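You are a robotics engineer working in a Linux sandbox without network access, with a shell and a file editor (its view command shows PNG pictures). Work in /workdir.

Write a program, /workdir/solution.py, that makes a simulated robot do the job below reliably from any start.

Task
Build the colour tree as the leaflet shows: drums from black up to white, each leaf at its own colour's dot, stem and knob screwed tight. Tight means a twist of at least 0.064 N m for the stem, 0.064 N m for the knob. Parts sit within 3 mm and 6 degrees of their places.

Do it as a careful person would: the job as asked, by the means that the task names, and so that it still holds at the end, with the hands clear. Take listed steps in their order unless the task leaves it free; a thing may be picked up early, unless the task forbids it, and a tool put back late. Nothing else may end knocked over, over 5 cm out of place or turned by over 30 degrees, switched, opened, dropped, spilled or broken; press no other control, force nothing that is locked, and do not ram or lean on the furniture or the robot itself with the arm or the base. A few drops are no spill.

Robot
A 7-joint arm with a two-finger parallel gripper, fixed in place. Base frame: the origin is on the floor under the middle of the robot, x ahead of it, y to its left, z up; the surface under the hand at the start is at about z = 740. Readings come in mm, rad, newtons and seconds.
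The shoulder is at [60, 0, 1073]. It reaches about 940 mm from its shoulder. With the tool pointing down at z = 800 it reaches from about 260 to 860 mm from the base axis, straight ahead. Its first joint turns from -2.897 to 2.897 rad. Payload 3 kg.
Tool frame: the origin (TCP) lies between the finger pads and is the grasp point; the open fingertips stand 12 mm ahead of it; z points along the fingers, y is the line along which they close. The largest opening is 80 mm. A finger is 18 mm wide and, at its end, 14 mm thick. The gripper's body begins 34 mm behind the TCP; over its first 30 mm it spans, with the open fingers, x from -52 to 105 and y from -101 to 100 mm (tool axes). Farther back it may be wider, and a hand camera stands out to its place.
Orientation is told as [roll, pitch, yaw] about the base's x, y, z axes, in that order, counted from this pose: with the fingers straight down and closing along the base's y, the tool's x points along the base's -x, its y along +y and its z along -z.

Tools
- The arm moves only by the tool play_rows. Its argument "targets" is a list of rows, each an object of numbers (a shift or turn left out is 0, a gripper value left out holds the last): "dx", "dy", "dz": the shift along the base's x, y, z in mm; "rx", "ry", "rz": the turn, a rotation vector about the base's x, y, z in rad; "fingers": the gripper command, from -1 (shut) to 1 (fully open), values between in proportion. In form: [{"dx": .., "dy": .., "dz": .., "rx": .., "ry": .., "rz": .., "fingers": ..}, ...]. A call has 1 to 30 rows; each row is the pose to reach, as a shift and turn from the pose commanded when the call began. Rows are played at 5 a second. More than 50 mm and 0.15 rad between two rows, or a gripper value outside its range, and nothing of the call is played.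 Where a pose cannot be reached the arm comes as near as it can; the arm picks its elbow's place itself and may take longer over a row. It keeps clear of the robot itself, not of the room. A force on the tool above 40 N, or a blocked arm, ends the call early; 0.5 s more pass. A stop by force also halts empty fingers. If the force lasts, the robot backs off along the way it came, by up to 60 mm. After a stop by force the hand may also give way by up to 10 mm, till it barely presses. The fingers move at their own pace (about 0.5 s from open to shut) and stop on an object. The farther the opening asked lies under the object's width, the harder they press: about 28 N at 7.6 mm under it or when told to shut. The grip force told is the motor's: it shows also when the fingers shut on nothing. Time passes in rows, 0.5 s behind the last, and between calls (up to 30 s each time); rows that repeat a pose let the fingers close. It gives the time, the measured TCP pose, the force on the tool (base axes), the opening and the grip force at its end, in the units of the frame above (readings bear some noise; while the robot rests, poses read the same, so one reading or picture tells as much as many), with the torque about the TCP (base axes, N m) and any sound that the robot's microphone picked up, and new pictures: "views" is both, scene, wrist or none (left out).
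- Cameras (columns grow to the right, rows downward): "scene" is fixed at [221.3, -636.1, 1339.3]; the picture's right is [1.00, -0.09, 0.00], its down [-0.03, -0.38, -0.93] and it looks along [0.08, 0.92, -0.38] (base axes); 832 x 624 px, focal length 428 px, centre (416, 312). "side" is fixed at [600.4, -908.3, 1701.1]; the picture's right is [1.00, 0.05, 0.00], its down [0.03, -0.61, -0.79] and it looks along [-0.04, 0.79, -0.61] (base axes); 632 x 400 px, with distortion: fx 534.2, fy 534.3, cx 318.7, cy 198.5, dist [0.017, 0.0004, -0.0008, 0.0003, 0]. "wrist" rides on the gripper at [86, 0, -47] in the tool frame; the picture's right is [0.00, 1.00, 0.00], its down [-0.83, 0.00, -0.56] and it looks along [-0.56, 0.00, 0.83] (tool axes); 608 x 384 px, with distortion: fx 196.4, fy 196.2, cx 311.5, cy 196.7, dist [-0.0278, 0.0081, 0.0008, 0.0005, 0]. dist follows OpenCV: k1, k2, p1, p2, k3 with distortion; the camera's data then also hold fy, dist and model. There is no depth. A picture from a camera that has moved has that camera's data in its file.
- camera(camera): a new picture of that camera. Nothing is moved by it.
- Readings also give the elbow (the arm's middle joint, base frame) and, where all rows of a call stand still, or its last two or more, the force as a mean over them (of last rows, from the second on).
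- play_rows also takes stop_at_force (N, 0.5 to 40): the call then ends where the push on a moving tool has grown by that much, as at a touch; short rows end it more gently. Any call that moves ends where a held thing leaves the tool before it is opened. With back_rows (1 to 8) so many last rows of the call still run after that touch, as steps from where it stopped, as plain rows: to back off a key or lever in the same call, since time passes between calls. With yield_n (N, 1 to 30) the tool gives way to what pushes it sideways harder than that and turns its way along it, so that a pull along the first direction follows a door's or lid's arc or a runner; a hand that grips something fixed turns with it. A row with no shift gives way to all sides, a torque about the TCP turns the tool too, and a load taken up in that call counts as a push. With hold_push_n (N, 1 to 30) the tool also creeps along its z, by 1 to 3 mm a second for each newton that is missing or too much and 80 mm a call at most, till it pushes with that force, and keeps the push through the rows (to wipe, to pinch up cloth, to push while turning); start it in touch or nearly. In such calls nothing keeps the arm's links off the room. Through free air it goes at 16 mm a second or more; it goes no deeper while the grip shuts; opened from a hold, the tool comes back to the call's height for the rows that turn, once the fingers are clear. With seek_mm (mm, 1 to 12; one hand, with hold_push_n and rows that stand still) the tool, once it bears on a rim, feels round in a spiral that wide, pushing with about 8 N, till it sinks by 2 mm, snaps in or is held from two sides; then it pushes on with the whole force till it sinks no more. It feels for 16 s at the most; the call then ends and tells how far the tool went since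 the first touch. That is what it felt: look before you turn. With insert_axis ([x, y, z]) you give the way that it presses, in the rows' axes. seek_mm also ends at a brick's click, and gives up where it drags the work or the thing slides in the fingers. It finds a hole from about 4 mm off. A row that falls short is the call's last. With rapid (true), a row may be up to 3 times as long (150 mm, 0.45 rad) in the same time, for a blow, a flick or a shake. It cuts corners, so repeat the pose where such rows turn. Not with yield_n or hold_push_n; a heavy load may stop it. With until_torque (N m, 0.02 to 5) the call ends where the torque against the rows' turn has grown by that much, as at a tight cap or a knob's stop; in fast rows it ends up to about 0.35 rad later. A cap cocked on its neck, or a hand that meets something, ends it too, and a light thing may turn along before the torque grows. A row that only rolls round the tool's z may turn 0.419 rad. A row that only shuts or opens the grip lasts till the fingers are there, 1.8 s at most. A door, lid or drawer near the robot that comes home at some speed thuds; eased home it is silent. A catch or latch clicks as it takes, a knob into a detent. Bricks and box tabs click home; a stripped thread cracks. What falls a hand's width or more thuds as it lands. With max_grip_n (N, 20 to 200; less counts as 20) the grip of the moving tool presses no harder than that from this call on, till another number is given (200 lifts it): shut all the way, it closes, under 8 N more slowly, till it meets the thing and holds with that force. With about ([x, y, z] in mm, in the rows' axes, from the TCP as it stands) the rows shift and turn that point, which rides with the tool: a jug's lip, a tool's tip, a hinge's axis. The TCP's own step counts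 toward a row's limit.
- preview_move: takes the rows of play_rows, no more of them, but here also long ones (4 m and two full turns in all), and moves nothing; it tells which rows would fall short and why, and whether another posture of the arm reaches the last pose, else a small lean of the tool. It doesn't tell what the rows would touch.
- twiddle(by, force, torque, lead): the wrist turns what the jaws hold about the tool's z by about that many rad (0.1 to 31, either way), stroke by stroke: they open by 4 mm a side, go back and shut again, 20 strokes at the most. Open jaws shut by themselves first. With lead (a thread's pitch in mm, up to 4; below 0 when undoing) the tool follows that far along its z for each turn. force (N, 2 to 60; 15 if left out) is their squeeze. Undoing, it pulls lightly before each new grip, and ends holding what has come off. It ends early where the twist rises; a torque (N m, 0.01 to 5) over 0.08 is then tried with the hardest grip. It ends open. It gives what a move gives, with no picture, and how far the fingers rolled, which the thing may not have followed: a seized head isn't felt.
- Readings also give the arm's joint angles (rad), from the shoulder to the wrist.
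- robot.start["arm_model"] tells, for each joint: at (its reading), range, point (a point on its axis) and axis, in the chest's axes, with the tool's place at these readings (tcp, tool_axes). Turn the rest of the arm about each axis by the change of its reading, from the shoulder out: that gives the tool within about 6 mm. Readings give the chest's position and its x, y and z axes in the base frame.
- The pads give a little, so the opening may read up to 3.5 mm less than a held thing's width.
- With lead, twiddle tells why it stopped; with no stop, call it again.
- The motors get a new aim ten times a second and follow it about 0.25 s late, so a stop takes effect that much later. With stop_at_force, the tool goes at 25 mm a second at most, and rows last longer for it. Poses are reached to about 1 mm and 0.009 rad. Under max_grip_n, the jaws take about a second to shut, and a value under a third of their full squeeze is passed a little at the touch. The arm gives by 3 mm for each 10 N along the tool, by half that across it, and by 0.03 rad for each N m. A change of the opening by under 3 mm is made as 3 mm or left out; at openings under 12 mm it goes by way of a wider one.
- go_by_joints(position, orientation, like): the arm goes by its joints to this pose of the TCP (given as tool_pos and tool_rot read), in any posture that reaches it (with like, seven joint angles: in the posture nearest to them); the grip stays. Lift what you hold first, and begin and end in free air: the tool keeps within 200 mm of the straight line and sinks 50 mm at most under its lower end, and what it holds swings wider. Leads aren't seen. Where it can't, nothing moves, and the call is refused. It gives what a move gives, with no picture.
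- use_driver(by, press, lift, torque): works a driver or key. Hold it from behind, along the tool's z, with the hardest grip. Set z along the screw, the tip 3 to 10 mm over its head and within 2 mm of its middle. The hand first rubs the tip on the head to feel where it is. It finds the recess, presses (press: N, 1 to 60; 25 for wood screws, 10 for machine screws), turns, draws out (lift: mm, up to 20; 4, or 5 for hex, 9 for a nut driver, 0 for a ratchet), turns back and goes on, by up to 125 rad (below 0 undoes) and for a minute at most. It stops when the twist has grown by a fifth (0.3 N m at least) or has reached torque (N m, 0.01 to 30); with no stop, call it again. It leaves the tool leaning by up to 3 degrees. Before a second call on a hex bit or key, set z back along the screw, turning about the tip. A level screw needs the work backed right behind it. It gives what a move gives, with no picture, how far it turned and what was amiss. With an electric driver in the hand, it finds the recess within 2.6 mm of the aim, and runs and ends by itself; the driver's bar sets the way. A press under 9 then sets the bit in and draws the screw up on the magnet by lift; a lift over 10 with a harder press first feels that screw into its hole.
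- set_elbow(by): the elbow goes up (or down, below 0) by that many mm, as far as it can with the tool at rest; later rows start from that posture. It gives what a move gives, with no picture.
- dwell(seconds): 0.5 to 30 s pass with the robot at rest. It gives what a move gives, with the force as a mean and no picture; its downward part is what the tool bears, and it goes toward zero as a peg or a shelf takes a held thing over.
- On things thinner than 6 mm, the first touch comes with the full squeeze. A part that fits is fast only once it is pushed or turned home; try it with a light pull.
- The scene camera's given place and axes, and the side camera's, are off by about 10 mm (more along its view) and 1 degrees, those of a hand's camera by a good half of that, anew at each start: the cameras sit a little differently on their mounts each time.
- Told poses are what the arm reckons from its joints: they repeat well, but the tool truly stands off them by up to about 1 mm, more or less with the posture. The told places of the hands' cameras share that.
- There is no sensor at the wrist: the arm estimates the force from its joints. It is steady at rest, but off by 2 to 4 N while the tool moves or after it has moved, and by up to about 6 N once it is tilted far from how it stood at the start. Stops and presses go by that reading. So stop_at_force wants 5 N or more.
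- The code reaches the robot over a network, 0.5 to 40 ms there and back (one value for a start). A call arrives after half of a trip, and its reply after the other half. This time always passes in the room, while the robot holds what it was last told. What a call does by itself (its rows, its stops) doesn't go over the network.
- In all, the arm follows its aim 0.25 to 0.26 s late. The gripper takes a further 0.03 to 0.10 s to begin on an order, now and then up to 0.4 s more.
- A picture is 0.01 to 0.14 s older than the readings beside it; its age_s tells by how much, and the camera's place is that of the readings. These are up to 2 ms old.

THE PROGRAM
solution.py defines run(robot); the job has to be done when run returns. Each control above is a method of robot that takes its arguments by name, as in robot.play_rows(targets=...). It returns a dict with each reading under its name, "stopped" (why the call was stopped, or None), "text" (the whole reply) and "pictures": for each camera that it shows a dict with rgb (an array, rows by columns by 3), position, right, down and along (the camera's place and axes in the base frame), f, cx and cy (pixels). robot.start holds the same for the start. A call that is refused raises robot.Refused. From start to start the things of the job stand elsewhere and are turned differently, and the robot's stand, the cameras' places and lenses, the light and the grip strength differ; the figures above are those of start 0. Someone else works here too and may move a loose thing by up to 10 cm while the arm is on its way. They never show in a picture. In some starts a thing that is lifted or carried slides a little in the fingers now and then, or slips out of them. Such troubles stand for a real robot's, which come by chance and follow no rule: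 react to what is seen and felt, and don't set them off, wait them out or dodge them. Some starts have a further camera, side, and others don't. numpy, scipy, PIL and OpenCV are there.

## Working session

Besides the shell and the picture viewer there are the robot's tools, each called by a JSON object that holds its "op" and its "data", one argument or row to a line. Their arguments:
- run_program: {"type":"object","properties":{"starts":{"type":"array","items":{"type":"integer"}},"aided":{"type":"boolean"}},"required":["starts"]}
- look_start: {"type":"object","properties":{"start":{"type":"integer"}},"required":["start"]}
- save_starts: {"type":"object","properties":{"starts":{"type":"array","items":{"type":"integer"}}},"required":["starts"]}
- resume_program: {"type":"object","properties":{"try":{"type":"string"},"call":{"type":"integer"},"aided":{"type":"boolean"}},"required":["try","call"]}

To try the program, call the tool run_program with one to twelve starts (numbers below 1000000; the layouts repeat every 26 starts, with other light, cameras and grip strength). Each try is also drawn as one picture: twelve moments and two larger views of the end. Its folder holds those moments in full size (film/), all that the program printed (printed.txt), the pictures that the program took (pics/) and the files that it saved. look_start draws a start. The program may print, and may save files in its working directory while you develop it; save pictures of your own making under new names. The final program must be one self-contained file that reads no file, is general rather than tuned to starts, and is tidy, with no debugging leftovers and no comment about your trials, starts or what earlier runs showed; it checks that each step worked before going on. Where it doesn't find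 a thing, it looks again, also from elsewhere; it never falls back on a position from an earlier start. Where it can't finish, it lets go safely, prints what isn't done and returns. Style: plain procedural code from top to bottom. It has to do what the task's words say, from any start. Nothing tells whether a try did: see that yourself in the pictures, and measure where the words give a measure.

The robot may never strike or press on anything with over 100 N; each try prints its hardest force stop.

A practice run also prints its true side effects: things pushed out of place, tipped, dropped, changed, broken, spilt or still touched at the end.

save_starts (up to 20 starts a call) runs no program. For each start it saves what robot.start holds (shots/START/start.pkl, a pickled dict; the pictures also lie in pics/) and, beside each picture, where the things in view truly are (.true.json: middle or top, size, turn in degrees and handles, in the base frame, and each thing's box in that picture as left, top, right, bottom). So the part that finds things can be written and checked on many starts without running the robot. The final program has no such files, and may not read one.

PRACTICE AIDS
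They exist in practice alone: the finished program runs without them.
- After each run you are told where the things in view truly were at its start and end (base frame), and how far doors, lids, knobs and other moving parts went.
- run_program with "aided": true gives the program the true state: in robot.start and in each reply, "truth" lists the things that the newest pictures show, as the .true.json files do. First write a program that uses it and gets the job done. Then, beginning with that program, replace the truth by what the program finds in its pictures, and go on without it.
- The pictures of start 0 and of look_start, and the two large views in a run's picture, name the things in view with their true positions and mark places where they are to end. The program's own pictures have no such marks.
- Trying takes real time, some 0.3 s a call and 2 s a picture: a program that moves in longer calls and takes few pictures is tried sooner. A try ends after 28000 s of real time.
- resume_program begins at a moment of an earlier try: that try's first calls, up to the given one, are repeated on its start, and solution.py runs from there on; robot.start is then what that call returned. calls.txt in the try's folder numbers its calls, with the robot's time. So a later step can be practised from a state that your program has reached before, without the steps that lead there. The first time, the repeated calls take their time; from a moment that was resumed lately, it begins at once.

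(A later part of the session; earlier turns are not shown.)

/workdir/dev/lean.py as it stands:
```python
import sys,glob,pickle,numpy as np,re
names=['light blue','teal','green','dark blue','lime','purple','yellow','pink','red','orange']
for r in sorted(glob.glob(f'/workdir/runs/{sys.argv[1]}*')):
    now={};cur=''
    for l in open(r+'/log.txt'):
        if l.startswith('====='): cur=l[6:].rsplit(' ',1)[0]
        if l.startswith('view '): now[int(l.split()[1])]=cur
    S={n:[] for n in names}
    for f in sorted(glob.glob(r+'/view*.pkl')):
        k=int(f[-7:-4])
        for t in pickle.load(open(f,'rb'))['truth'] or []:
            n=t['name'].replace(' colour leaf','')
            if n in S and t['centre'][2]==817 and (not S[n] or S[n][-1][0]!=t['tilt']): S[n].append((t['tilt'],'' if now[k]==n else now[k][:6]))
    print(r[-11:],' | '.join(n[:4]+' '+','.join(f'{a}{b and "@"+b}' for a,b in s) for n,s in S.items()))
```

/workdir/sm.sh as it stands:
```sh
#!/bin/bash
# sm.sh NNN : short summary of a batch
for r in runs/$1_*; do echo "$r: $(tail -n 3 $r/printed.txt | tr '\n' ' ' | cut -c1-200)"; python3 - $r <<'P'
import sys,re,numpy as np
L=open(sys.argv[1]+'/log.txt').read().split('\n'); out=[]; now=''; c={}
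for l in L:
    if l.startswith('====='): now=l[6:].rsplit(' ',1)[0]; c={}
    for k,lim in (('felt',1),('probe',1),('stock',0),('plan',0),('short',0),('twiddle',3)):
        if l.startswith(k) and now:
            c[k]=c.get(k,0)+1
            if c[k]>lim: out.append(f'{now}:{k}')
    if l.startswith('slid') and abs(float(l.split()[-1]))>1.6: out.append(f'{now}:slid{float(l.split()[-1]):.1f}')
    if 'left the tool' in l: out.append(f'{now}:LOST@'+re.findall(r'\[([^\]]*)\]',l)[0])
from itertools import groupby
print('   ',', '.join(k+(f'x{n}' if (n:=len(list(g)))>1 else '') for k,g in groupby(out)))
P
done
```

{"op": "run_program", "data": {
  "starts": [92,93,96,97,98,99,100,101],
  "aided": true
}}

```text
start 92: the program ran to its end; ended at 1150 s after 541 calls; force stops 0; side effects: none; picture: runs/042_start92/film.png
truly, at the start (base frame, mm): red colour leaf middle [765.0, 102.0, 813.0], turned -166.0 degrees; orange colour leaf middle [316.0, 432.0, 813.0], turned -108.0 degrees; yellow colour leaf middle [783.0, 28.0, 813.0], turned -166.0 degrees; lime colour leaf middle [424.0, 396.0, 813.0], turned -108.0 degrees; green colour leaf middle [280.0, 444.0, 813.0], turned -108.0 degrees; teal colour leaf middle [782.0, 67.0, 813.0], turned -166.0 degrees; light blue colour leaf middle [388.0, 408.0, 813.0], turned -108.0 degrees; dark blue colour leaf middle [792.0, -9.0, 813.0], turned -166.0 degrees; purple colour leaf middle [756.0, 139.0, 813.0], turned -166.0 degrees; pink colour leaf middle [352.0, 420.0, 813.0], turned -108.0 degrees; black drum middle [565.0, -49.0, 752.0], turned 136.0 degrees; dark grey drum middle [335.0, 257.0, 752.0], turned -37.0 degrees; mid grey drum middle [162.0, 424.0, 752.0], turned 113.0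 degrees; pale grey drum middle [607.0, 46.0, 752.0], turned 142.0 degrees; white drum middle [252.0, 314.0, 752.0], turned 23.0 degrees; crown disc middle [675.0, -135.0, 747.0], turned 82.0 degrees
truly, at the end (base frame, mm): red colour leaf middle [476.0, 193.0, 817.0], turned -137.0 degrees; orange colour leaf middle [511.0, 174.0, 817.0], turned -100.0 degrees; yellow colour leaf middle [551.0, 180.0, 817.0], turned -65.0 degrees; lime colour leaf middle [580.0, 207.0, 817.0], turned -28.0 degrees; green colour leaf middle [587.0, 247.0, 817.0], turned 7.0 degrees; teal colour leaf middle [564.0, 277.0, 817.0], turned 43.0 degrees; light blue colour leaf middle [534.0, 302.0, 817.0], turned 80.0 degrees; dark blue colour leaf middle [495.0, 297.0, 817.0], turned 116.0 degrees; purple colour leaf middle [466.0, 269.0, 817.0], turned 152.0 degrees; pink colour leaf middle [459.0, 230.0, 817.0], turned -172.0 degrees; black drum middle [523.0, 238.0, 776.0], turned 169.0 degrees; dark grey drum middle [523.0, 239.0, 800.0], turned -54.0 degrees; mid grey drum middle [523.0, 239.0, 824.0], turned 48.0 degrees; pale grey drum middle [523.0, 238.0, 848.0], turned 164.0 degrees; white drum middle [523.0, 238.0, 871.0], turned -10.0 degrees; crown disc middle [523.0, 238.0, 890.0], turned 122.0 degrees
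The colour tree is built.

start 93: the program ran to its end; ended at 1198 s after 591 calls; force stops 0; side effects: none; picture: runs/042_start93/film.png
truly, at the start (base frame, mm): red colour leaf middle [789.0, 166.0, 813.0], turned -150.0 degrees; orange colour leaf middle [406.0, 519.0, 813.0], turned -142.0 degrees; yellow colour leaf middle [827.0, 100.0, 813.0], turned -150.0 degrees; lime colour leaf middle [477.0, 430.0, 813.0], turned -142.0 degrees; green colour leaf middle [383.0, 549.0, 813.0], turned -142.0 degrees; teal colour leaf middle [816.0, 137.0, 813.0], turned -150.0 degrees; light blue colour leaf middle [453.0, 460.0, 813.0], turned -142.0 degrees; dark blue colour leaf middle [846.0, 67.0, 813.0], turned -150.0 degrees; purple colour leaf middle [770.0, 198.0, 813.0], turned -150.0 degrees; pink colour leaf middle [430.0, 490.0, 813.0], turned -142.0 degrees; black drum middle [631.0, -23.0, 752.0], turned 20.0 degrees; dark grey drum middle [382.0, 318.0, 752.0], turned 127.0 degrees; mid grey drum middle [315.0, 448.0, 752.0], turned -139.0 degrees; pale grey drum middle [425.0, 153.0, 752.0], turned -11.0 degrees; white drum middle [291.0, 324.0, 752.0], turned 72.0 degrees; crown disc middle [716.0, -168.0, 747.0], turned 21.0 degrees
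truly, at the end (base frame, mm): red colour leaf middle [511.0, 231.0, 817.0], turned -131.0 degrees; orange colour leaf middle [548.0, 215.0, 817.0], turned -95.0 degrees; yellow colour leaf middle [587.0, 223.0, 817.0], turned -59.0 degrees; lime colour leaf middle [613.0, 254.0, 817.0], turned -23.0 degrees; green colour leaf middle [617.0, 294.0, 817.0], turned 13.0 degrees; teal colour leaf middle [590.0, 322.0, 817.0], turned 49.0 degrees; light blue colour leaf middle [558.0, 344.0, 817.0], turned 85.0 degrees; dark blue colour leaf middle [520.0, 335.0, 817.0], turned 121.0 degrees; purple colour leaf middle [494.0, 305.0, 817.0], turned 157.0 degrees; pink colour leaf middle [491.0, 265.0, 817.0], turned -167.0 degrees; black drum middle [553.0, 279.0, 776.0], turned 51.0 degrees; dark grey drum middle [553.0, 279.0, 800.0], turned 112.0 degrees; mid grey drum middle [553.0, 279.0, 824.0], turned -140.0 degrees; pale grey drum middle [553.0, 280.0, 848.0], turned -5.0 degrees; white drum middle [554.0, 279.0, 871.0], turned 47.0 degrees; crown disc middle [553.0, 279.0, 890.0], turned 65.0 degrees
The colour tree is built.

start 96: the program ran to its end; ended at 1400 s after 729 calls; force stops 0; side effects: tree knob on the floor; picture: runs/042_start96/film.png
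truly, at the start (base frame, mm): red colour leaf middle [734.0, 78.0, 813.0], turned -141.0 degrees; orange colour leaf middle [451.0, 506.0, 813.0], turned -139.0 degrees; yellow colour leaf middle [782.0, 20.0, 813.0], turned -141.0 degrees; lime colour leaf middle [526.0, 420.0, 813.0], turned -139.0 degrees; green colour leaf middle [426.0, 534.0, 813.0], turned -139.0 degrees; teal colour leaf middle [765.0, 54.0, 813.0], turned -141.0 degrees; light blue colour leaf middle [501.0, 449.0, 813.0], turned -139.0 degrees; dark blue colour leaf middle [807.0, -10.0, 813.0], turned -141.0 degrees; purple colour leaf middle [710.0, 108.0, 813.0], turned -141.0 degrees; pink colour leaf middle [476.0, 477.0, 813.0], turned -139.0 degrees; black drum middle [634.0, -22.0, 752.0], turned -178.0 degrees; dark grey drum middle [437.0, 184.0, 752.0], turned 38.0 degrees; mid grey drum middle [352.0, 388.0, 752.0], turned -153.0 degrees; pale grey drum middle [557.0, 20.0, 752.0], turned 19.0 degrees; white drum middle [426.0, 331.0, 752.0], turned -78.0 degrees; crown disc middle [719.0, -106.0, 747.0], turned 27.0 degrees
truly, at the end (base frame, mm): red colour leaf middle [547.0, 193.0, 817.0], turned -137.0 degrees; orange colour leaf middle [582.0, 174.0, 817.0], turned -101.0 degrees; yellow colour leaf middle [622.0, 178.0, 817.0], turned -65.0 degrees; lime colour leaf middle [652.0, 205.0, 817.0], turned -29.0 degrees; green colour leaf middle [659.0, 245.0, 817.0], turned 7.0 degrees; teal colour leaf middle [636.0, 275.0, 817.0], turned 43.0 degrees; light blue colour leaf middle [607.0, 301.0, 817.0], turned 79.0 degrees; dark blue colour leaf middle [568.0, 296.0, 817.0], turned 115.0 degrees; purple colour leaf middle [538.0, 269.0, 817.0], turned 151.0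 degrees; pink colour leaf middle [530.0, 230.0, 817.0], turned -173.0 degrees; black drum middle [594.0, 237.0, 776.0], turned -160.0 degrees; dark grey drum middle [594.0, 237.0, 800.0], turned 29.0 degrees; mid grey drum middle [595.0, 237.0, 824.0], turned -162.0 degrees; pale grey drum middle [594.0, 237.0, 848.0], turned 42.0 degrees; white drum middle [594.0, 237.0, 871.0], turned -91.0 degrees; crown disc middle [595.0, 237.0, 890.0], turned 60.0 degrees
Stopped: the knob was not found.
Not done: knob

start 97: the program ran to its end; ended at 1228 s after 607 calls; force stops 0; side effects: none; picture: runs/042_start97/film.png
truly, at the start (base frame, mm): red colour leaf middle [810.0, 177.0, 813.0], turned -96.0 degrees; orange colour leaf middle [467.0, 566.0, 813.0], turned -120.0 degrees; yellow colour leaf middle [885.0, 170.0, 813.0], turned -95.0 degrees; lime colour leaf middle [565.0, 508.0, 813.0], turned -120.0 degrees; green colour leaf middle [434.0, 585.0, 813.0], turned -120.0 degrees; teal colour leaf middle [848.0, 182.0, 813.0], turned -96.0 degrees; light blue colour leaf middle [532.0, 528.0, 813.0], turned -120.0 degrees; dark blue colour leaf middle [923.0, 166.0, 813.0], turned -96.0 degrees; purple colour leaf middle [772.0, 181.0, 813.0], turned -96.0 degrees; pink colour leaf middle [499.0, 547.0, 813.0], turned -120.0 degrees; black drum middle [770.0, -3.0, 752.0], turned -149.0 degrees; dark grey drum middle [386.0, 285.0, 752.0], turned 155.0 degrees; mid grey drum middle [356.0, 424.0, 752.0], turned 19.0 degrees; pale grey drum middle [686.0, 103.0, 752.0], turned -172.0 degrees; white drum middle [472.0, 347.0, 752.0], turned 62.0 degrees; crown disc middle [873.0, -16.0, 747.0], turned -143.0 degrees
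truly, at the end (base frame, mm): red colour leaf middle [581.0, 229.0, 817.0], turned -135.0 degrees; orange colour leaf middle [617.0, 211.0, 817.0], turned -99.0 degrees; yellow colour leaf middle [657.0, 219.0, 817.0], turned -62.0 degrees; lime colour leaf middle [686.0, 247.0, 817.0], turned -26.0 degrees; green colour leaf middle [692.0, 286.0, 817.0], turned 10.0 degrees; teal colour leaf middle [667.0, 316.0, 817.0], turned 46.0 degrees; light blue colour leaf middle [637.0, 340.0, 817.0], turned 82.0 degrees; dark blue colour leaf middle [597.0, 334.0, 817.0], turned 118.0 degrees; purple colour leaf middle [569.0, 305.0, 817.0], turned 153.0 degrees; pink colour leaf middle [563.0, 265.0, 817.0], turned -170.0 degrees; black drum middle [627.0, 276.0, 776.0], turned -124.0 degrees; dark grey drum middle [627.0, 276.0, 800.0], turned 139.0 degrees; mid grey drum middle [627.0, 276.0, 824.0], turned -10.0 degrees; pale grey drum middle [627.0, 275.0, 848.0], turned -156.0 degrees; white drum middle [627.0, 276.0, 871.0], turned 48.0 degrees; crown disc middle [627.0, 275.0, 890.0], turned -116.0 degrees
The colour tree is built.

start 98: the program ran to its end; ended at 1676 s after 823 calls; force stops 0; side effects: none; picture: runs/042_start98/film.png
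truly, at the start (base frame, mm): red colour leaf middle [833.0, 143.0, 813.0], turned -126.0 degrees; orange colour leaf middle [485.0, 470.0, 813.0], turned -167.0 degrees; yellow colour leaf middle [894.0, 98.0, 813.0], turned -126.0 degrees; lime colour leaf middle [511.0, 359.0, 813.0], turned -167.0 degrees; green colour leaf middle [477.0, 507.0, 813.0], turned -167.0 degrees; teal colour leaf middle [869.0, 127.0, 813.0], turned -126.0 degrees; light blue colour leaf middle [502.0, 396.0, 813.0], turned -167.0 degrees; dark blue colour leaf middle [925.0, 76.0, 813.0], turned -126.0 degrees; purple colour leaf middle [802.0, 165.0, 813.0], turned -126.0 degrees; pink colour leaf middle [494.0, 433.0, 813.0], turned -167.0 degrees; black drum middle [720.0, 24.0, 752.0], turned -7.0 degrees; dark grey drum middle [515.0, 82.0, 752.0], turned 115.0 degrees; mid grey drum middle [342.0, 374.0, 752.0], turned 33.0 degrees; pale grey drum middle [611.0, 4.0, 752.0], turned 62.0 degrees; white drum middle [457.0, 269.0, 752.0], turned -97.0 degrees; crown disc middle [829.0, -80.0, 747.0], turned -147.0 degrees
truly, at the end (base frame, mm): red colour leaf middle [581.0, 159.0, 817.0], turned -135.0 degrees; orange colour leaf middle [617.0, 142.0, 817.0], turned -99.0 degrees; yellow colour leaf middle [656.0, 148.0, 817.0], turned -62.0 degrees; lime colour leaf middle [698.0, 160.0, 766.0], turned -164.0 degrees; green colour leaf middle [704.0, 360.0, 742.0], turned -128.0 degrees; teal colour leaf middle [666.0, 246.0, 817.0], turned 46.0 degrees; light blue colour leaf middle [636.0, 270.0, 817.0], turned 82.0 degrees; dark blue colour leaf middle [596.0, 263.0, 817.0], turned 118.0 degrees; purple colour leaf middle [568.0, 235.0, 817.0], turned 154.0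 degrees; pink colour leaf middle [562.0, 195.0, 817.0], turned -170.0 degrees; black drum middle [626.0, 205.0, 776.0], turned 7.0 degrees; dark grey drum middle [626.0, 206.0, 800.0], turned 124.0 degrees; mid grey drum middle [626.0, 206.0, 824.0], turned -1.0 degrees; pale grey drum middle [626.0, 206.0, 848.0], turned 80.0 degrees; white drum middle [626.0, 205.0, 871.0], turned -111.0 degrees; crown disc middle [626.0, 206.0, 890.0], turned -127.0 degrees
Not done: green, lime

start 99: the program ran to its end; ended at 1455 s after 682 calls; force stops 0; side effects: none; picture: runs/042_start99/film.png
truly, at the start (base frame, mm): red colour leaf middle [703.0, 232.0, 813.0], turned -102.0 degrees; orange colour leaf middle [385.0, 607.0, 813.0], turned -100.0 degrees; yellow colour leaf middle [777.0, 216.0, 813.0], turned -102.0 degrees; lime colour leaf middle [497.0, 587.0, 813.0], turned -100.0 degrees; green colour leaf middle [348.0, 614.0, 813.0], turned -100.0 degrees; teal colour leaf middle [742.0, 232.0, 813.0], turned -102.0 degrees; light blue colour leaf middle [460.0, 594.0, 813.0], turned -100.0 degrees; dark blue colour leaf middle [815.0, 208.0, 813.0], turned -102.0 degrees; purple colour leaf middle [666.0, 240.0, 813.0], turned -102.0 degrees; pink colour leaf middle [423.0, 600.0, 813.0], turned -100.0 degrees; black drum middle [605.0, 42.0, 752.0], turned -111.0 degrees; dark grey drum middle [267.0, 487.0, 752.0], turned -6.0 degrees; mid grey drum middle [166.0, 534.0, 752.0], turned -28.0 degrees; pale grey drum middle [514.0, 172.0, 752.0], turned 9.0 degrees; white drum middle [296.0, 414.0, 752.0], turned 137.0 degrees; crown disc middle [926.0, 100.0, 747.0], turned 123.0 degrees
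truly, at the end (base frame, mm): red colour leaf middle [476.0, 336.0, 817.0], turned -135.0 degrees; orange colour leaf middle [512.0, 319.0, 817.0], turned -99.0 degrees; yellow colour leaf middle [551.0, 325.0, 817.0], turned -63.0 degrees; lime colour leaf middle [580.0, 353.0, 817.0], turned -27.0 degrees; green colour leaf middle [586.0, 392.0, 817.0], turned 9.0 degrees; teal colour leaf middle [562.0, 422.0, 817.0], turned 45.0 degrees; light blue colour leaf middle [532.0, 447.0, 817.0], turned 81.0 degrees; dark blue colour leaf middle [493.0, 440.0, 817.0], turned 117.0 degrees; purple colour leaf middle [465.0, 411.0, 817.0], turned 153.0 degrees; pink colour leaf middle [458.0, 373.0, 817.0], turned -171.0 degrees; black drum middle [521.0, 382.0, 776.0], turned -79.0 degrees; dark grey drum middle [522.0, 383.0, 800.0], turned -34.0 degrees; mid grey drum middle [522.0, 382.0, 824.0], turned -68.0 degrees; pale grey drum middle [522.0, 382.0, 848.0], turned 10.0 degrees; white drum middle [522.0, 382.0, 871.0], turned 116.0 degrees; crown disc middle [522.0, 383.0, 890.0], turned -24.0 degrees
The colour tree is built.

start 100: the program ran to its end; ended at 1210 s after 583 calls; force stops 0; side effects: none; picture: runs/042_start100/film.png
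truly, at the start (base frame, mm): red colour leaf middle [674.0, 231.0, 813.0], turned -106.0 degrees; orange colour leaf middle [329.0, 562.0, 813.0], turned -141.0 degrees; yellow colour leaf middle [747.0, 209.0, 813.0], turned -106.0 degrees; lime colour leaf middle [400.0, 473.0, 813.0], turned -141.0 degrees; green colour leaf middle [306.0, 591.0, 813.0], turned -141.0 degrees; teal colour leaf middle [713.0, 228.0, 813.0], turned -106.0 degrees; light blue colour leaf middle [377.0, 502.0, 813.0], turned -141.0 degrees; dark blue colour leaf middle [784.0, 198.0, 813.0], turned -106.0 degrees; purple colour leaf middle [638.0, 241.0, 813.0], turned -106.0 degrees; pink colour leaf middle [353.0, 532.0, 813.0], turned -141.0 degrees; black drum middle [622.0, 54.0, 752.0], turned 26.0 degrees; dark grey drum middle [313.0, 440.0, 752.0], turned -41.0 degrees; mid grey drum middle [248.0, 412.0, 752.0], turned 32.0 degrees; pale grey drum middle [527.0, 181.0, 752.0], turned -149.0 degrees; white drum middle [172.0, 446.0, 752.0], turned -72.0 degrees; crown disc middle [743.0, -65.0, 747.0], turned -164.0 degrees
truly, at the end (base frame, mm): red colour leaf middle [437.0, 307.0, 817.0], turned -133.0 degrees; orange colour leaf middle [472.0, 289.0, 817.0], turned -98.0 degrees; yellow colour leaf middle [512.0, 296.0, 817.0], turned -61.0 degrees; lime colour leaf middle [539.0, 326.0, 817.0], turned -25.0 degrees; green colour leaf middle [544.0, 366.0, 817.0], turned 11.0 degrees; teal colour leaf middle [519.0, 395.0, 817.0], turned 46.0 degrees; light blue colour leaf middle [489.0, 417.0, 817.0], turned 83.0 degrees; dark blue colour leaf middle [449.0, 410.0, 817.0], turned 119.0 degrees; purple colour leaf middle [422.0, 381.0, 817.0], turned 155.0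 degrees; pink colour leaf middle [417.0, 342.0, 817.0], turned -169.0 degrees; black drum middle [480.0, 354.0, 776.0], turned 60.0 degrees; dark grey drum middle [480.0, 354.0, 800.0], turned -46.0 degrees; mid grey drum middle [481.0, 354.0, 824.0], turned 7.0 degrees; pale grey drum middle [481.0, 353.0, 848.0], turned -129.0 degrees; white drum middle [480.0, 354.0, 871.0], turned -108.0 degrees; crown disc middle [481.0, 354.0, 890.0], turned -118.0 degrees
The colour tree is built.

start 101: the program ran to its end; ended at 1317 s after 663 calls; force stops 0; side effects: none; picture: runs/042_start101/film.png
truly, at the start (base frame, mm): red colour leaf middle [800.0, 225.0, 813.0], turned -115.0 degrees; orange colour leaf middle [422.0, 583.0, 813.0], turned -119.0 degrees; yellow colour leaf middle [869.0, 193.0, 813.0], turned -115.0 degrees; lime colour leaf middle [521.0, 527.0, 813.0], turned -119.0 degrees; green colour leaf middle [389.0, 602.0, 813.0], turned -119.0 degrees; teal colour leaf middle [838.0, 217.0, 813.0], turned -115.0 degrees; light blue colour leaf middle [488.0, 546.0, 813.0], turned -119.0 degrees; dark blue colour leaf middle [903.0, 177.0, 813.0], turned -115.0 degrees; purple colour leaf middle [765.0, 241.0, 813.0], turned -115.0 degrees; pink colour leaf middle [455.0, 565.0, 813.0], turned -119.0 degrees; black drum middle [696.0, 23.0, 752.0], turned -147.0 degrees; dark grey drum middle [380.0, 265.0, 752.0], turned 45.0 degrees; mid grey drum middle [329.0, 422.0, 752.0], turned -158.0 degrees; pale grey drum middle [622.0, 85.0, 752.0], turned 81.0 degrees; white drum middle [252.0, 456.0, 752.0], turned 40.0 degrees; crown disc middle [755.0, -47.0, 747.0], turned 15.0 degrees
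truly, at the end (base frame, mm): red colour leaf middle [547.0, 264.0, 817.0], turned -130.0 degrees; orange colour leaf middle [583.0, 248.0, 817.0], turned -95.0 degrees; yellow colour leaf middle [623.0, 257.0, 817.0], turned -58.0 degrees; lime colour leaf middle [648.0, 288.0, 817.0], turned -22.0 degrees; green colour leaf middle [651.0, 328.0, 817.0], turned 14.0 degrees; teal colour leaf middle [625.0, 356.0, 817.0], turned 50.0 degrees; light blue colour leaf middle [593.0, 378.0, 817.0], turned 86.0 degrees; dark blue colour leaf middle [554.0, 369.0, 817.0], turned 122.0 degrees; purple colour leaf middle [528.0, 338.0, 817.0], turned 158.0 degrees; pink colour leaf middle [525.0, 298.0, 817.0], turned -166.0 degrees; black drum middle [589.0, 313.0, 776.0], turned -119.0 degrees; dark grey drum middle [588.0, 312.0, 800.0], turned 37.0 degrees; mid grey drum middle [588.0, 313.0, 824.0], turned 175.0 degrees; pale grey drum middle [588.0, 313.0, 848.0], turned 103.0 degrees; white drum middle [589.0, 314.0, 871.0], turned 3.0 degrees; crown disc middle [588.0, 312.0, 890.0], turned 52.0 degrees
The colour tree is built.
```

```bash
cd /workdir && ./sm.sh 042; cat lg.sh; ./lg.sh 042_start96 knob | cut -c1-220 | head -70
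```

```text
runs/042_start100: The colour tree is built. 
    stem:felt, black drum:felt, pale grey drum:felt, white drum:felt, crown:felt, knob:felt
runs/042_start101: The colour tree is built. 
    white drum:felt, teal:plan, green:stock, red:plan, red:slid24.8
runs/042_start92: The colour tree is built. 
    
runs/042_start93: The colour tree is built. 
    stem:felt, dark blue:plan
runs/042_start96: Stopped: the knob was not found. Not done: knob 
    mid grey drum:LOST@350.8 388.1 965. , teal:slid16.0, teal:probex2, teal:slid5.8, teal:probe, teal:stock, teal:probe, knob:LOST@ 883.  -144.2  954.4, knob:stock
runs/042_start97: The colour tree is built. 
    teal:plan, red:plan
runs/042_start98: Not done: green, lime 
    black drum:felt, teal:plan, dark blue:LOST@846.7  49.5 892.9, dark blue:stock, red:plan, red:LOST@821.1 142.5 950.8, red:stock, crown:LOST@830.1 -78.6 926.1, crown:stock
runs/042_start99: The colour tree is built. 
    stem:feltx3, pale grey drum:LOST@514.3 172.2 953.1, pale grey drum:stock, dark blue:plan, purple:slid25.4, crown:LOST@925.5  98.2 954.8, crown:stock, crown:slid3.1, knob:slid7.2
#!/bin/bash
# lg.sh RUN PART [all] : the log of one part
if [ -z "$3" ]; then F="^play\|^view\|^lengthwise\|^candidate\|^stock\|^attitude\|^elbow"; else F="^lengthwise\|^candidate\|^stock"; fi
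awk -v p="===== $2" 'index($0,"=====")==1{on=(index($0,p)==1)} on' runs/$1/log.txt | grep -v "$F" | cut -c1-210
===== knob 1203.4
sight knob [ 883.037 -143.121  740.   ] [ 0.1 -0.8  0. ] 0.406
sight knob [ 882.937 -143.221  740.   ] [-0.1 -0.1  0. ] 0.386
held knob [-6.464 -0.    16.268] 29.0
tinted [0.909 0.867 0.806 0.748 0.748]
fits [0.317 0.308 0.302 0.307]
loose knob [644.633 411.323 751.166] tilt 11.264 0.317
fits [0.183 0.174 0.174 0.175]
loose knob [241.868 234.629 922.748] tilt 24.654 0.183
fits [0.388 0.378 0.377 0.371]
loose knob [569.225 280.34  894.63 ] tilt 8.67 0.388
fits [0.21  0.21  0.212 0.205]
loose knob [305.439  99.036 900.308] tilt 74.174 0.212
Traceback (most recent call last):
  File "solution.py", line 2039, in run
    install(name)
    ~~~~~~~^^^^^^
  File "solution.py", line 2004, in install
    if fit(name):
       ~~~^^^^^^
  File "solution.py", line 1253, in fit_knob
    pick_round('knob')
    ~~~~~~~~~~^^^^^^^^
  File "solution.py", line 1074, in pick_round
    recover_round(name)
    ~~~~~~~~~~~~~^^^^^^
  File "solution.py", line 1376, in recover_round
    raise Stuck(f'the {name} was not found')
<run_path>.Stuck: the knob was not found
```

```bash
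cd /workdir && python3 dev/lean.py 042; grep -n "=====\|placed\|left the" runs/042_start98/log.txt | cut -c1-200
```

```text
42_start100 ligh 0 | teal 0 | gree 0 | dark 2,3,0 | lime 0 | purp 0 | yell 2,3,0 | pink 0 | red 0 | oran 2,3,0
42_start101 ligh 0 | teal 0 | gree 0 | dark 0 | lime 3,2,0 | purp 0 | yell 0 | pink 0 | red 2,0 | oran 0
042_start92 ligh 0 | teal 2,0 | gree 0 | dark 0 | lime 0 | purp 0 | yell 0 | pink 0 | red 0 | oran 0
042_start93 ligh 0,3@check,2@check,1@check | teal 0 | gree 0 | dark 0 | lime 0 | purp 0 | yell 0 | pink 0 | red 0 | oran 0
042_start96 ligh 0 | teal 0 | gree 0 | dark 0 | lime 0 | purp 3,1,0@yellow | yell 0 | pink 0 | red 1,0 | oran 0
042_start97 ligh 0 | teal 0 | gree 0 | dark 0 | lime 0 | purp 0 | yell 0 | pink 2,0 | red 0 | oran 0
042_start98 ligh 0 | teal 0,3@red,0@check | gree 0 | dark 0 | lime 0 | purp 0 | yell 1,3,0,3@red,1@check,0@check | pink 0 | red 0 | oran 0
042_start99 ligh 0 | teal 0 | gree 0 | dark 0 | lime 0 | purp 3,0 | yell 0 | pink 0 | red 0 | oran 0
62:===== stem 63.6
96:===== black drum 225.6
141:placed black drum 0.817
142:===== dark grey drum 265.7
184:placed dark grey drum 0.238
185:===== mid grey drum 300.9
227:placed mid grey drum 1.176
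228:===== pale grey drum 338.0
271:placed pale grey drum 1.13
272:===== white drum 374.1
314:placed white drum 2.505
315:===== light blue 411.6
349:placed light blue -0.353 0.673 light blue
350:===== teal 448.8
423:placed teal -0.044 0.543 teal
424:===== green 534.4
459:placed green -0.353 0.411 green
460:===== dark blue 578.6
482:play [846.7  49.5 892.9] [ 0.352  0.002 -0.002] err [  11.976    0.852 -119.6  ] F [0.4, 1.8, 0.4] 0.0 stopped in row 1: the held thing left the tool; the commande t 602.3 q3 -0.276
564:placed dark blue -0.203 0.466 dark blue
565:===== lime 699.2
600:placed lime -0.512 0.659 lime
601:===== purple 739.3
636:placed purple 0.097 0.518 purple
637:===== yellow 779.0
677:placed yellow -3.644 0.599 yellow
687:placed yellow 6.371 0.577 yellow
697:placed yellow -0.512 0.729 yellow
698:===== pink 845.0
732:placed pink 0.247 0.639 pink
733:===== red 881.6
780:play [821.1 142.5 950.8] [ 0.979 -0.001 -0.002] err [ -0.2  -0.1 -61.4] F [1.6, 0.8, -1.9] 0.0 stopped in row 7: the held thing left the tool; the commande t 932.6 q3 0.063
926:placed red -0.503 0.542 red
927:===== orange 1158.9
961:placed orange -0.362 0.715 orange
962:===== crown 1195.1
978:play [830.1 -78.6 926.1] [0.288 0.002 0.   ] err [  0.5   0.3 -28.9] F [2.0, 2.3, 0.4] 0.0 stopped in row 7: the held thing left the tool; the commande t 1211.1 q3 -0.258
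1094:placed crown 1.737
1095:===== knob 1347.3
1154:===== check 1573.0
1165:placed green 6.734 0.187 None
1173:placed teal 5.346 0.406 teal
1182:placed teal 5.364 0.392 teal
1191:placed teal -0.803 0.55 teal
1197:placed light blue -0.971 0.619 light blue
1204:placed dark blue -0.679 0.462 dark blue
1209:placed purple -0.379 0.526 purple
1214:placed pink -0.221 0.616 pink
1219:placed red -0.529 0.536 red
1224:placed orange -0.979 0.625 orange
1229:placed yellow 5.894 0.578 yellow
1238:placed yellow 2.329 0.69 yellow
1247:placed yellow -0.512 0.67 yellow
1252:placed lime -6.142 0.186 yellow
```

View /workdir/runs/042_start98/film.png

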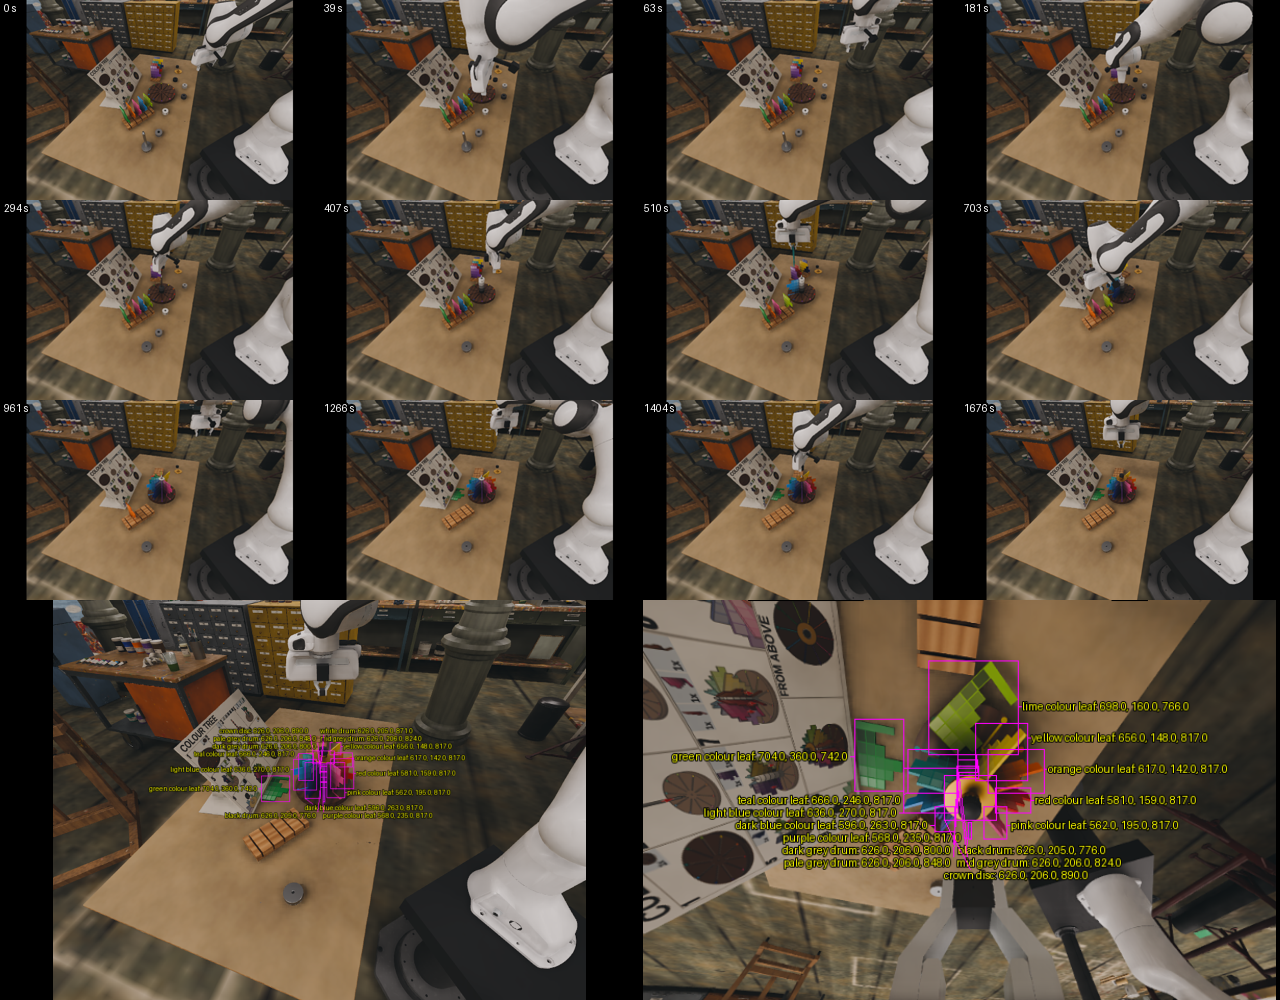

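```bash
cd /workdir && ./lg.sh 042_start98 red all | grep -v "^view\|^elbow" | cut -c1-190 | sed -n 35,150p
```

```text
play [822.9 141.6 864.1] [ 0.979 -0.002  0.007] err [ 0.054 -0.117  0.1  ] F [0.1, 3.2, 1.4] 3.6  t 918.7 q3 0.052
play [822.9 141.7 883.8] [ 0.979 -0.002  0.007] err [ 0.1  0.1 -0.3] F [1.3, 1.1, 0.5] 16.7  t 920.9 q3 0.054
play [823.2 141.5 954.7] [ 0.979 -0.002  0.007] err [ 0.3 -0.2 -0.3] F [-0.1, 1.7, 0.0] 16.7  t 922.4 q3 0.059
play [823.2 141.5 955. ] [ 0.979 -0.002  0.007] err [ 0.3 -0.1  0. ] F [-0.1, 1.4, 0.2] 16.7  t 923.5 q3 0.059
play [823.1 141.2 914.9] [ 0.979 -0.001 -0.002] err [ 0.2 -0.4 -0.1] F [1.2, 1.2, 1.3] 29.5  t 925.0 q3 0.056
true red [818.0, 137.0, 813.0] [ 31.9   2.1 168.4] tilt 0 yaw -124.0 [746.0, 879.0]
leaf red [841.839 173.451  -2.16 ] [-1.701  1.144 -6.28 ] 0.528 red
play [820.9 142.9 896.1] [ 0.979 -0.001 -0.002] err [-0.389  0.217  0.1  ] F [0.7, 1.1, -0.7] 16.7  t 926.2 q3 0.056
play [821.7 142.2 864. ] [ 0.979 -0.001 -0.002] err [ 0.411 -0.483  0.   ] F [1.9, 0.3, 0.6] 16.7  t 928.5 q3 0.056
play [821.3 142.6 892.2] [ 0.979 -0.001 -0.002] err [ 0.011 -0.083  0.2  ] F [1.9, 1.3, -0.3] 3.6  t 930.9 q3 0.058
play [821.1 142.5 950.8] [ 0.979 -0.001 -0.002] err [ -0.2  -0.1 -61.4] F [1.6, 0.8, -1.9] 0.0 stopped in row 7: the held thing left the tool; the commande t 932.6 q3 0.063
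play [ 807.2  139.9 1074.6] [ 0.979 -0.001 -0.002] err [-0.139 -0.024 -0.4  ] F [0.9, 1.2, 1.6] 0.0  t 935.5 q3 0.068
play [ 472.8  150.  1075.1] [0.351 0.117 0.002] err [-0.645 -0.544  0.1  ] F [1.1, 1.4, -0.4] 0.0  t 938.1 q3 0.099
play [ 473.2  150.6 1075. ] [0.351 0.119 0.004] err [-0.245  0.056  0.   ] F [1.0, 1.6, -0.5] 79.9  t 939.2 q3 0.101
true red [765.0, 173.0, 770.0] [-290.4  -80.4  335.6] tilt 93 yaw -103.0 [764.0, 775.0]
play [ 351.9  330.4 1075.4] [ 0.848  0.122 -0.002] err [1.243 0.069 0.4  ] F [0.3, 0.8, -1.1] 79.9  t 941.5 q3 0.34
play [ 350.7  330.5 1075. ] [ 0.848  0.122 -0.002] err [0.043 0.169 0.   ] F [0.8, 1.2, 0.2] 79.9  t 943.8 q3 0.063
true red [765.0, 173.0, 770.0] [-166.4 -414.3  351.1] tilt 93 yaw -103.0 [764.0, 775.0]
play [ 198.7  501.6 1074.7] [1.3   0.119 0.002] err [-0.8    0.661 -0.3  ] F [0.2, 0.8, -1.5] 79.9  t 945.6 q3 0.314
play [ 199.2  501.2 1075.6] [1.3   0.119 0.   ] err [-0.3    0.261  0.6  ] F [1.4, 1.3, -1.1] 79.9  t 948.6 q3 0.314
true red [765.0, 173.0, 770.0] [ 152.9 -633.   389.5] tilt 93 yaw -103.0 [764.0, 775.0]
play [ 450.8  568.9 1075.6] [0.974 0.122 0.005] err [0.288 0.041 0.6  ] F [0.5, 1.7, 0.2] 79.9  t 950.3 q3 0.175
play [ 449.7  569.2 1075.2] [0.965 0.121 0.004] err [-0.812  0.341  0.2  ] F [1.6, 2.6, -0.2] 79.9  t 951.6 q3 0.175
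true red [765.0, 173.0, 770.0] [ 133.8 -486.1  385.2] tilt 93 yaw -103.0 [764.0, 775.0]
play [ 609.5  416.5 1075. ] [0.651 0.118 0.   ] err [-0.132 -0.639  0.   ] F [1.3, 1.1, 0.0] 79.9  t 953.4 q3 0.058
play [ 609.7  417.9 1074.8] [ 0.651  0.118 -0.002] err [ 0.068  0.761 -0.2  ] F [1.1, 1.3, -0.5] 79.9  t 954.8 q3 0.058
true red [765.0, 173.0, 770.0] [  14.3 -288.3  372.7] tilt 93 yaw -103.0 [764.0, 775.0]
play [ 748.7   33.4 1074.4] [0.047 0.119 0.   ] err [-0.465 -0.534 -0.6  ] F [1.0, 0.7, 0.1] 79.9  t 957.5 q3 -0.206
play [ 749.1   33.8 1075.1] [0.049 0.117 0.   ] err [-0.065 -0.134  0.1  ] F [1.1, 0.8, 0.1] 79.9  t 958.8 q3 -0.206
true red [765.0, 173.0, 770.0] [-32.7 138.3 366.9] tilt 93 yaw -103.0 [764.0, 775.0]
play [ 724.3 -184.3 1074.9] [-0.27   0.121  0.   ] err [-0.554  0.277 -0.1  ] F [0.5, 1.5, 0.4] 79.9  t 960.7 q3 -0.312
play [ 725.4 -184.4 1075.1] [-0.269  0.119  0.005] err [0.546 0.177 0.1  ] F [1.4, 1.2, 0.6] 79.9  t 963.2 q3 -0.014
true red [765.0, 173.0, 770.0] [ 45.7 353.5 378. ] tilt 93 yaw -103.0 [764.0, 775.0]
play [ 537.  -293.4 1074.5] [-0.548  0.122  0.   ] err [-0.179 -0.313 -0.5  ] F [1.4, 2.0, -0.4] 79.9  t 965.1 q3 -0.15
play [ 537.3 -293.1 1074.4] [-0.548  0.124 -0.   ] err [ 0.121 -0.013 -0.6  ] F [1.6, 2.1, -0.5] 79.9  t 966.2 q3 -0.15
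true red [765.0, 173.0, 770.0] [ 36.  516.5 374.6] tilt 93 yaw -103.0 [764.0, 775.0]
play [ 494.4  -65.4 1074.6] [-0.157  0.117 -0.005] err [-0.607  0.701 -0.4  ] F [0.8, 3.0, 0.9] 79.9  t 967.9 q3 0.045
play [ 495.5  -66.3 1075.4] [-0.157  0.119 -0.002] err [ 0.493 -0.199  0.4  ] F [0.9, 2.5, 0.1] 79.9  t 969.0 q3 0.044
true red [765.0, 173.0, 770.0] [-237.9  279.   342. ] tilt 93 yaw -103.0 [764.0, 775.0]
leaf orange [0.644]
play [821.7 142.8 955.1] [0.984 0.003 0.005] err [0.411 0.117 0.1  ] F [0.4, 0.6, 1.7] 79.9  t 979.4 q3 0.222
play [821.6 142.8 915.2] [0.983 0.003 0.004] err [0.311 0.117 0.2  ] F [1.4, 0.2, -0.5] 30.0  t 980.9 q3 0.216
true red [765.0, 173.0, 770.0] [ 31.3  63.3 212. ] tilt 93 yaw -103.0 [764.0, 775.0]
leaf red [839.895 168.495  -2.166] [-1.944 -4.956 -0.006] 0.264 orange
play [ 805.4  139.9 1074.9] [0.983 0.003 0.004] err [-0.474  0.049 -0.1  ] F [0.2, 0.7, -0.8] 30.0  t 985.8 q3 0.227
play [ 803.5  149.9 1074.6] [1.834 0.002 0.003] err [-0.311  0.174 -0.336] F [1.4, 0.7, 0.1] 30.0  t 992.4 q3 0.34
play [ 802.6  159.4 1075.8] [2.698 0.    0.004] err [ 0.407 -0.331  0.827] F [-0.1, 1.2, 1.2] 30.0  t 998.9 q3 0.452
play [ 801.   167.2 1074.7] [ 3.325 -0.002  0.002] err [-0.018  0.205 -0.3  ] F [0.1, 1.0, -0.9] 30.0  t 1004.0 q3 0.532
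play [ 801.1  167.3 1097.2] [ 3.325 -0.002  0.002] err [0.1   0.1   0.129] F [1.6, 1.7, -0.5] 30.0  t 1005.7 q3 0.524
play [ 801.   167.3 1075.1] [ 3.324  0.    -0.002] err [-0.018  0.305  0.1  ] F [0.9, 1.8, 1.5] 79.9  t 1009.4 q3 0.038
true red [765.0, 173.0, 770.0] [ -8.9 -11.5 371.6] tilt 93 yaw -103.0 [764.0, 775.0]
play [ 811.1  109.  1074.4] [ 2.461 -0.004  0.002] err [ 0.319 -0.196 -0.628] F [-0.2, 1.4, 0.6] 79.9  t 1015.9 q3 -0.075
play [ 814.4   87.2 1074.7] [2.127 0.002 0.002] err [-0.127  0.254 -0.3  ] F [0.6, 1.6, 0.6] 79.9  t 1018.8 q3 -0.12
play [ 814.4   87.3 1075. ] [2.127 0.002 0.   ] err [-0.127  0.354  0.   ] F [0.7, 1.7, 0.9] 79.9  t 1020.7 q3 -0.12
true red [765.0, 173.0, 770.0] [-74.   -3.3 371.3] tilt 93 yaw -103.0 [764.0, 775.0]
play [ 719.1   92.4 1075.3] [ 0.927 -0.001  0.007] err [0.147 0.237 0.3  ] F [1.7, 1.1, 0.1] 79.9  t 1024.4 q3 -0.332
play [ 718.9   92.1 1075.2] [ 0.928 -0.002  0.007] err [-0.053 -0.063  0.2  ] F [2.5, 1.3, -1.0] 79.9  t 1026.8 q3 0.005
true red [765.0, 173.0, 770.0] [-66.3   9.5 372. ] tilt 93 yaw -103.0 [764.0, 775.0]
play [ 686.9  188.1 1074.9] [-0.279  0.     0.   ] err [ 0.517 -0.338 -0.1  ] F [0.5, 0.5, -0.6] 79.9  t 1029.3 q3 -0.077
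play [ 686.8  188.5 1075. ] [-0.274  0.     0.   ] err [0.417 0.062 0.   ] F [0.7, 0.0, -0.8] 79.9  t 1030.4 q3 -0.075
true red [765.0, 173.0, 770.0] [-54.    6.2 371.5] tilt 93 yaw -103.0 [764.0, 775.0]
play [ 763.5  254.5 1074.6] [-1.471 -0.002 -0.002] err [-0.814  0.819 -0.4  ] F [1.6, 1.4, -0.3] 79.9  t 1033.3 q3 -0.204
play [ 764.5  253.8 1074.7] [-1.47   0.    -0.002] err [ 0.186  0.119 -0.3  ] F [1.0, 1.6, -0.8] 79.9  t 1034.9 q3 -0.204
true red [765.0, 173.0, 770.0] [-54.9  -7.  371.2] tilt 93 yaw -103.0 [764.0, 775.0]
fit [2.737 1.98 ] [4.345 3.286]
loose red [765.334 173.157 769.693] tilt 92.103 yaw -103.067 0.664
grip 15.158 (array([-34.,  10.,  49.]), array([2.91429108, 0.03670901, 0.02054596]), (np.float64(68.0), 1))
play [ 771.   227.3 1075.6] [0.096 0.012 0.004] err [-0.31   0.574  0.793] F [1.1, 0.4, -0.1] 79.9  t 1047.8 q3 0.024
play [ 777.2  201.8 1074.9] [1.539 0.031 0.014] err [-0.354 -0.101 -0.006] F [0.5, 1.2, -0.5] 79.9  t 1054.3 q3 0.218
play [ 783.9  178.2 1074.9] [2.914 0.037 0.021] err [ 0.385 -0.002 -0.1  ] F [2.2, 0.7, -0.4] 79.9  t 1059.8 q3 0.414
play [ 784.   178.6 1089.2] [2.914 0.037 0.02 ] err [ 0.1    0.4   -0.231] F [0.9, 2.0, -0.9] 79.9  t 1060.7 q3 0.414
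play [784.  178.2 954.7] [2.914 0.037 0.02 ] err [ 0.485 -0.002 -0.3  ] F [1.7, 2.4, -0.3] 79.9  t 1063.9 q3 0.045
play [783.6 178.6 819.3] [2.914 0.037 0.02 ] err [ 0.085  0.398 -0.839] F [1.3, 0.4, 0.5] 79.9  t 1066.0 q3 0.024
play [784.4 178.1 794.8] [2.914 0.037 0.02 ] err [ 0.885 -0.102 -0.339] F [1.1, 0.1, -1.1] 79.9  t 1067.5 q3 0.026
play [784.2 177.  783.9] [2.914 0.037 0.02 ] err [ 0.342 -0.89  -0.248] F [1.3, 0.9, -1.1] 79.9  t 1068.8 q3 0.026
play [784.5 177.2 780.1] [2.914 0.037 0.021] err [ 0.455 -0.521  1.946] F [-0.2, 2.2, 0.2] 79.9 stopped in row 7: the force on the tool changed by as much a t 1070.8 q3 0.028
play [784.6 177.2 780.2] [2.914 0.037 0.02 ] err [ 0.112 -0.011 -0.3  ] F [-0.2, 2.1, -0.1] 79.9  t 1071.7 q3 0.028
reached [ 0.618 -0.577  0.048] [-0.2, 2.1, -0.1]
gripped 66.8 68.0
play [784.2 177.3 807.8] [2.914 0.037 0.021] err [-0.333  0.093 -0.58 ] F [0.4, 1.5, -0.6] 66.8  t 1074.6 q3 0.033
play [784.  177.2 927.2] [2.915 0.035 0.021] err [-0.2 -0.1 -0.6] F [-0.2, 1.4, -0.1] 66.8  t 1076.3 q3 0.059
lay -26.467 True [542.227  14.942 752.118] [-2.357  0.     0.   ]
play [ 783.9  177.4 1074.8] [2.915 0.035 0.021] err [-0.1  0.2 -0.2] F [1.2, 0.9, -1.2] 66.8  t 1080.1 q3 0.084
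play [ 542.2   14.8 1076.5] [3.927 0.002 0.002] err [-0.027 -0.142  1.5  ] F [0.9, 1.0, 0.5] 66.8  t 1084.0 q3 1.916
play [542.7  14.8 787.3] [3.927 0.    0.002] err [ 0.473 -0.142  0.182] F [1.0, 0.8, 0.4] 66.8  t 1086.3 q3 1.22
play [542.   15.2 757.2] [3.927 0.    0.   ] err [-0.227  0.258 -0.918] F [1.8, 1.4, -0.4] 66.8  t 1088.0 q3 1.145
play [542.6  15.6 754.7] [ 3.927 -0.002  0.002] err [0.373 0.658 6.582] F [1.5, 1.2, 0.2] 66.8 stopped in row 5: the force on the tool changed by as much a t 1089.5 q3 1.138
play [542.7  15.1 774.2] [3.927 0.    0.002] err [ 0.1 -0.5 -0.5] F [0.7, 0.8, -0.3] 79.8  t 1091.5 q3 1.182
play [541.6  15.3 954.4] [3.927 0.    0.002] err [-1.1  0.2 -0.6] F [-0.5, 0.6, 0.0] 79.8  t 1093.0 q3 1.655
play [577.5   4.6 954.8] [ 0.134  0.246 -0.005] err [ 0.359 -0.048 -0.181] F [0.1, 0.6, 0.6] 79.8  t 1099.6 q3 1.108
play [578.4   5.1 955.6] [ 0.007  0.251 -0.004] err [0.074 0.807 0.6  ] F [1.2, 0.9, 0.4] 79.8  t 1100.3 q3 1.108
play [577.8   4.9 977.1] [ 0.009  0.25  -0.004] err [-0.6   -0.2   -0.715] F [0.7, 0.9, -0.2] 79.8  t 1101.0 q3 1.143
play [578.    3.9 873.5] [ 0.01  0.25 -0.  ] err [-0.326 -0.393  0.248] F [1.2, 0.1, -1.2] 79.8  t 1105.3 q3 -0.169
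true red [536.0, -3.0, 742.0] [ 33.7  -6.5 204.3] tilt 90 yaw -45.0 [740.0, 744.0]
flat [536.754  -2.874 742.   ] [ 1.612  0.752 -0.004] 0.416
play [ 577.8    3.4 1076. ] [0.01  0.248 0.004] err [-0.2 -0.5  1. ] F [1.7, 2.4, -0.3] 79.8  t 1108.5 q3 -0.175
play [ 538.2    6.8 1074.7] [-1.772  0.002  0.002] err [-0.721 -0.216 -0.3  ] F [0.0, 2.2, 1.0] 79.8  t 1111.8 q3 -0.065
play [ 539.4    7.5 1075. ] [-1.766  0.003  0.004] err [0.479 0.484 0.   ] F [1.6, 1.6, -0.2] 30.1  t 1112.9 q3 -0.065
play [510.  -21.6 912.2] [-3.93   0.007 -1.571] err [-0.507 -0.462  0.2  ] F [-4.6, 0.3, -1.5] 30.1  t 1118.2 q3 -0.347
play [464.1 -66.5 811.7] [-3.928  0.002 -1.571] err [-0.235  0.389 -0.3  ] F [-3.6, 0.9, -2.6] 30.1  t 1119.3 q3 -0.37
play [464.9 -66.3 741.8] [-3.928  0.002 -1.569] err [ 0.565  0.589 -0.2  ] F [-3.9, 1.9, -1.8] 30.1  t 1120.8 q3 -0.318
play [496.1 -35.4 743.1] [-3.928  0.001 -1.567] err [-0.2   -0.184  0.6  ] F [-4.2, 0.1, -1.8] 30.1  t 1123.5 q3 -0.258
side [-0.2   -0.184  0.9  ] 3.6 [-0.255, 0.881, -0.257, 2.372, 1.927, 1.794, 1.553]
play [496.1 -35.5 762.3] [-3.928 -0.002 -1.576] err [-0.2   -0.284 -0.2  ] F [-4.5, 0.2, -2.6] 3.6  t 1125.7 q3 -0.264
play [510.5 -21.  912.4] [-3.932 -0.002 -1.575] err [-0.007  0.138  0.4  ] F [-4.0, 1.0, -2.8] 3.6  t 1127.6 q3 -0.311
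play [ 539.5    7.4 1075.2] [-1.759  0.007  0.002] err [0.579 0.384 0.2  ] F [1.4, 0.8, -0.7] 3.6  t 1133.0 q3 -0.052
play [ 582.8  148.7 1056.9] [ 0.793 -0.004  0.002] err [ 0.517 -0.804 -0.26 ] F [0.1, 0.2, -0.8] 3.6  t 1137.6 q3 -0.01
play [ 582.8  148.9 1056.9] [ 0.801 -0.003  0.002] err [ 0.517 -0.604 -0.26 ] F [1.3, 1.2, -1.4] 3.6  t 1138.7 q3 -0.01
true red [579.0, 145.0, 1005.0] [ 31.1  -0.1 118.4] tilt 0 yaw -134.0 [938.0, 1072.0]
base [626.284 206.176   0.174] [0.253 0.072 0.002] 4 4 0.04
play [582.4 149.4 952.2] [0.801 0.    0.002] err [-0.23  -0.104  0.04 ] F [0.1, 0.5, 1.1] 3.6  t 1140.0 q3 -0.005
play [575.  141.9 916.3] [ 0.803 -0.147  0.002] err [0.022 0.312 0.772] F [0.5, 0.6, 0.5] 3.6  t 1141.3 q3 0.019
play [575.3 141.9 885.6] [ 0.803 -0.145  0.002] err [0.322 0.312 8.072] F [2.0, 0.9, 2.0] 3.6 stopped in row 10: the force on the tool changed by as much  t 1143.8 q3 0.026
slid red 0.141
play [574.3 141.2 889.5] [ 0.803 -0.155 -0.003] err [-0.677 -0.388 -0.169] F [1.1, 0.3, -0.6] 3.6  t 1144.7 q3 0.028
play [572.8 151.5 888.5] [ 0.805 -0.155 -0.003] err [-1.151 -0.537 -0.169] F [-0.2, 1.5, 1.1] 3.6  t 1146.0 q3 0.033
```

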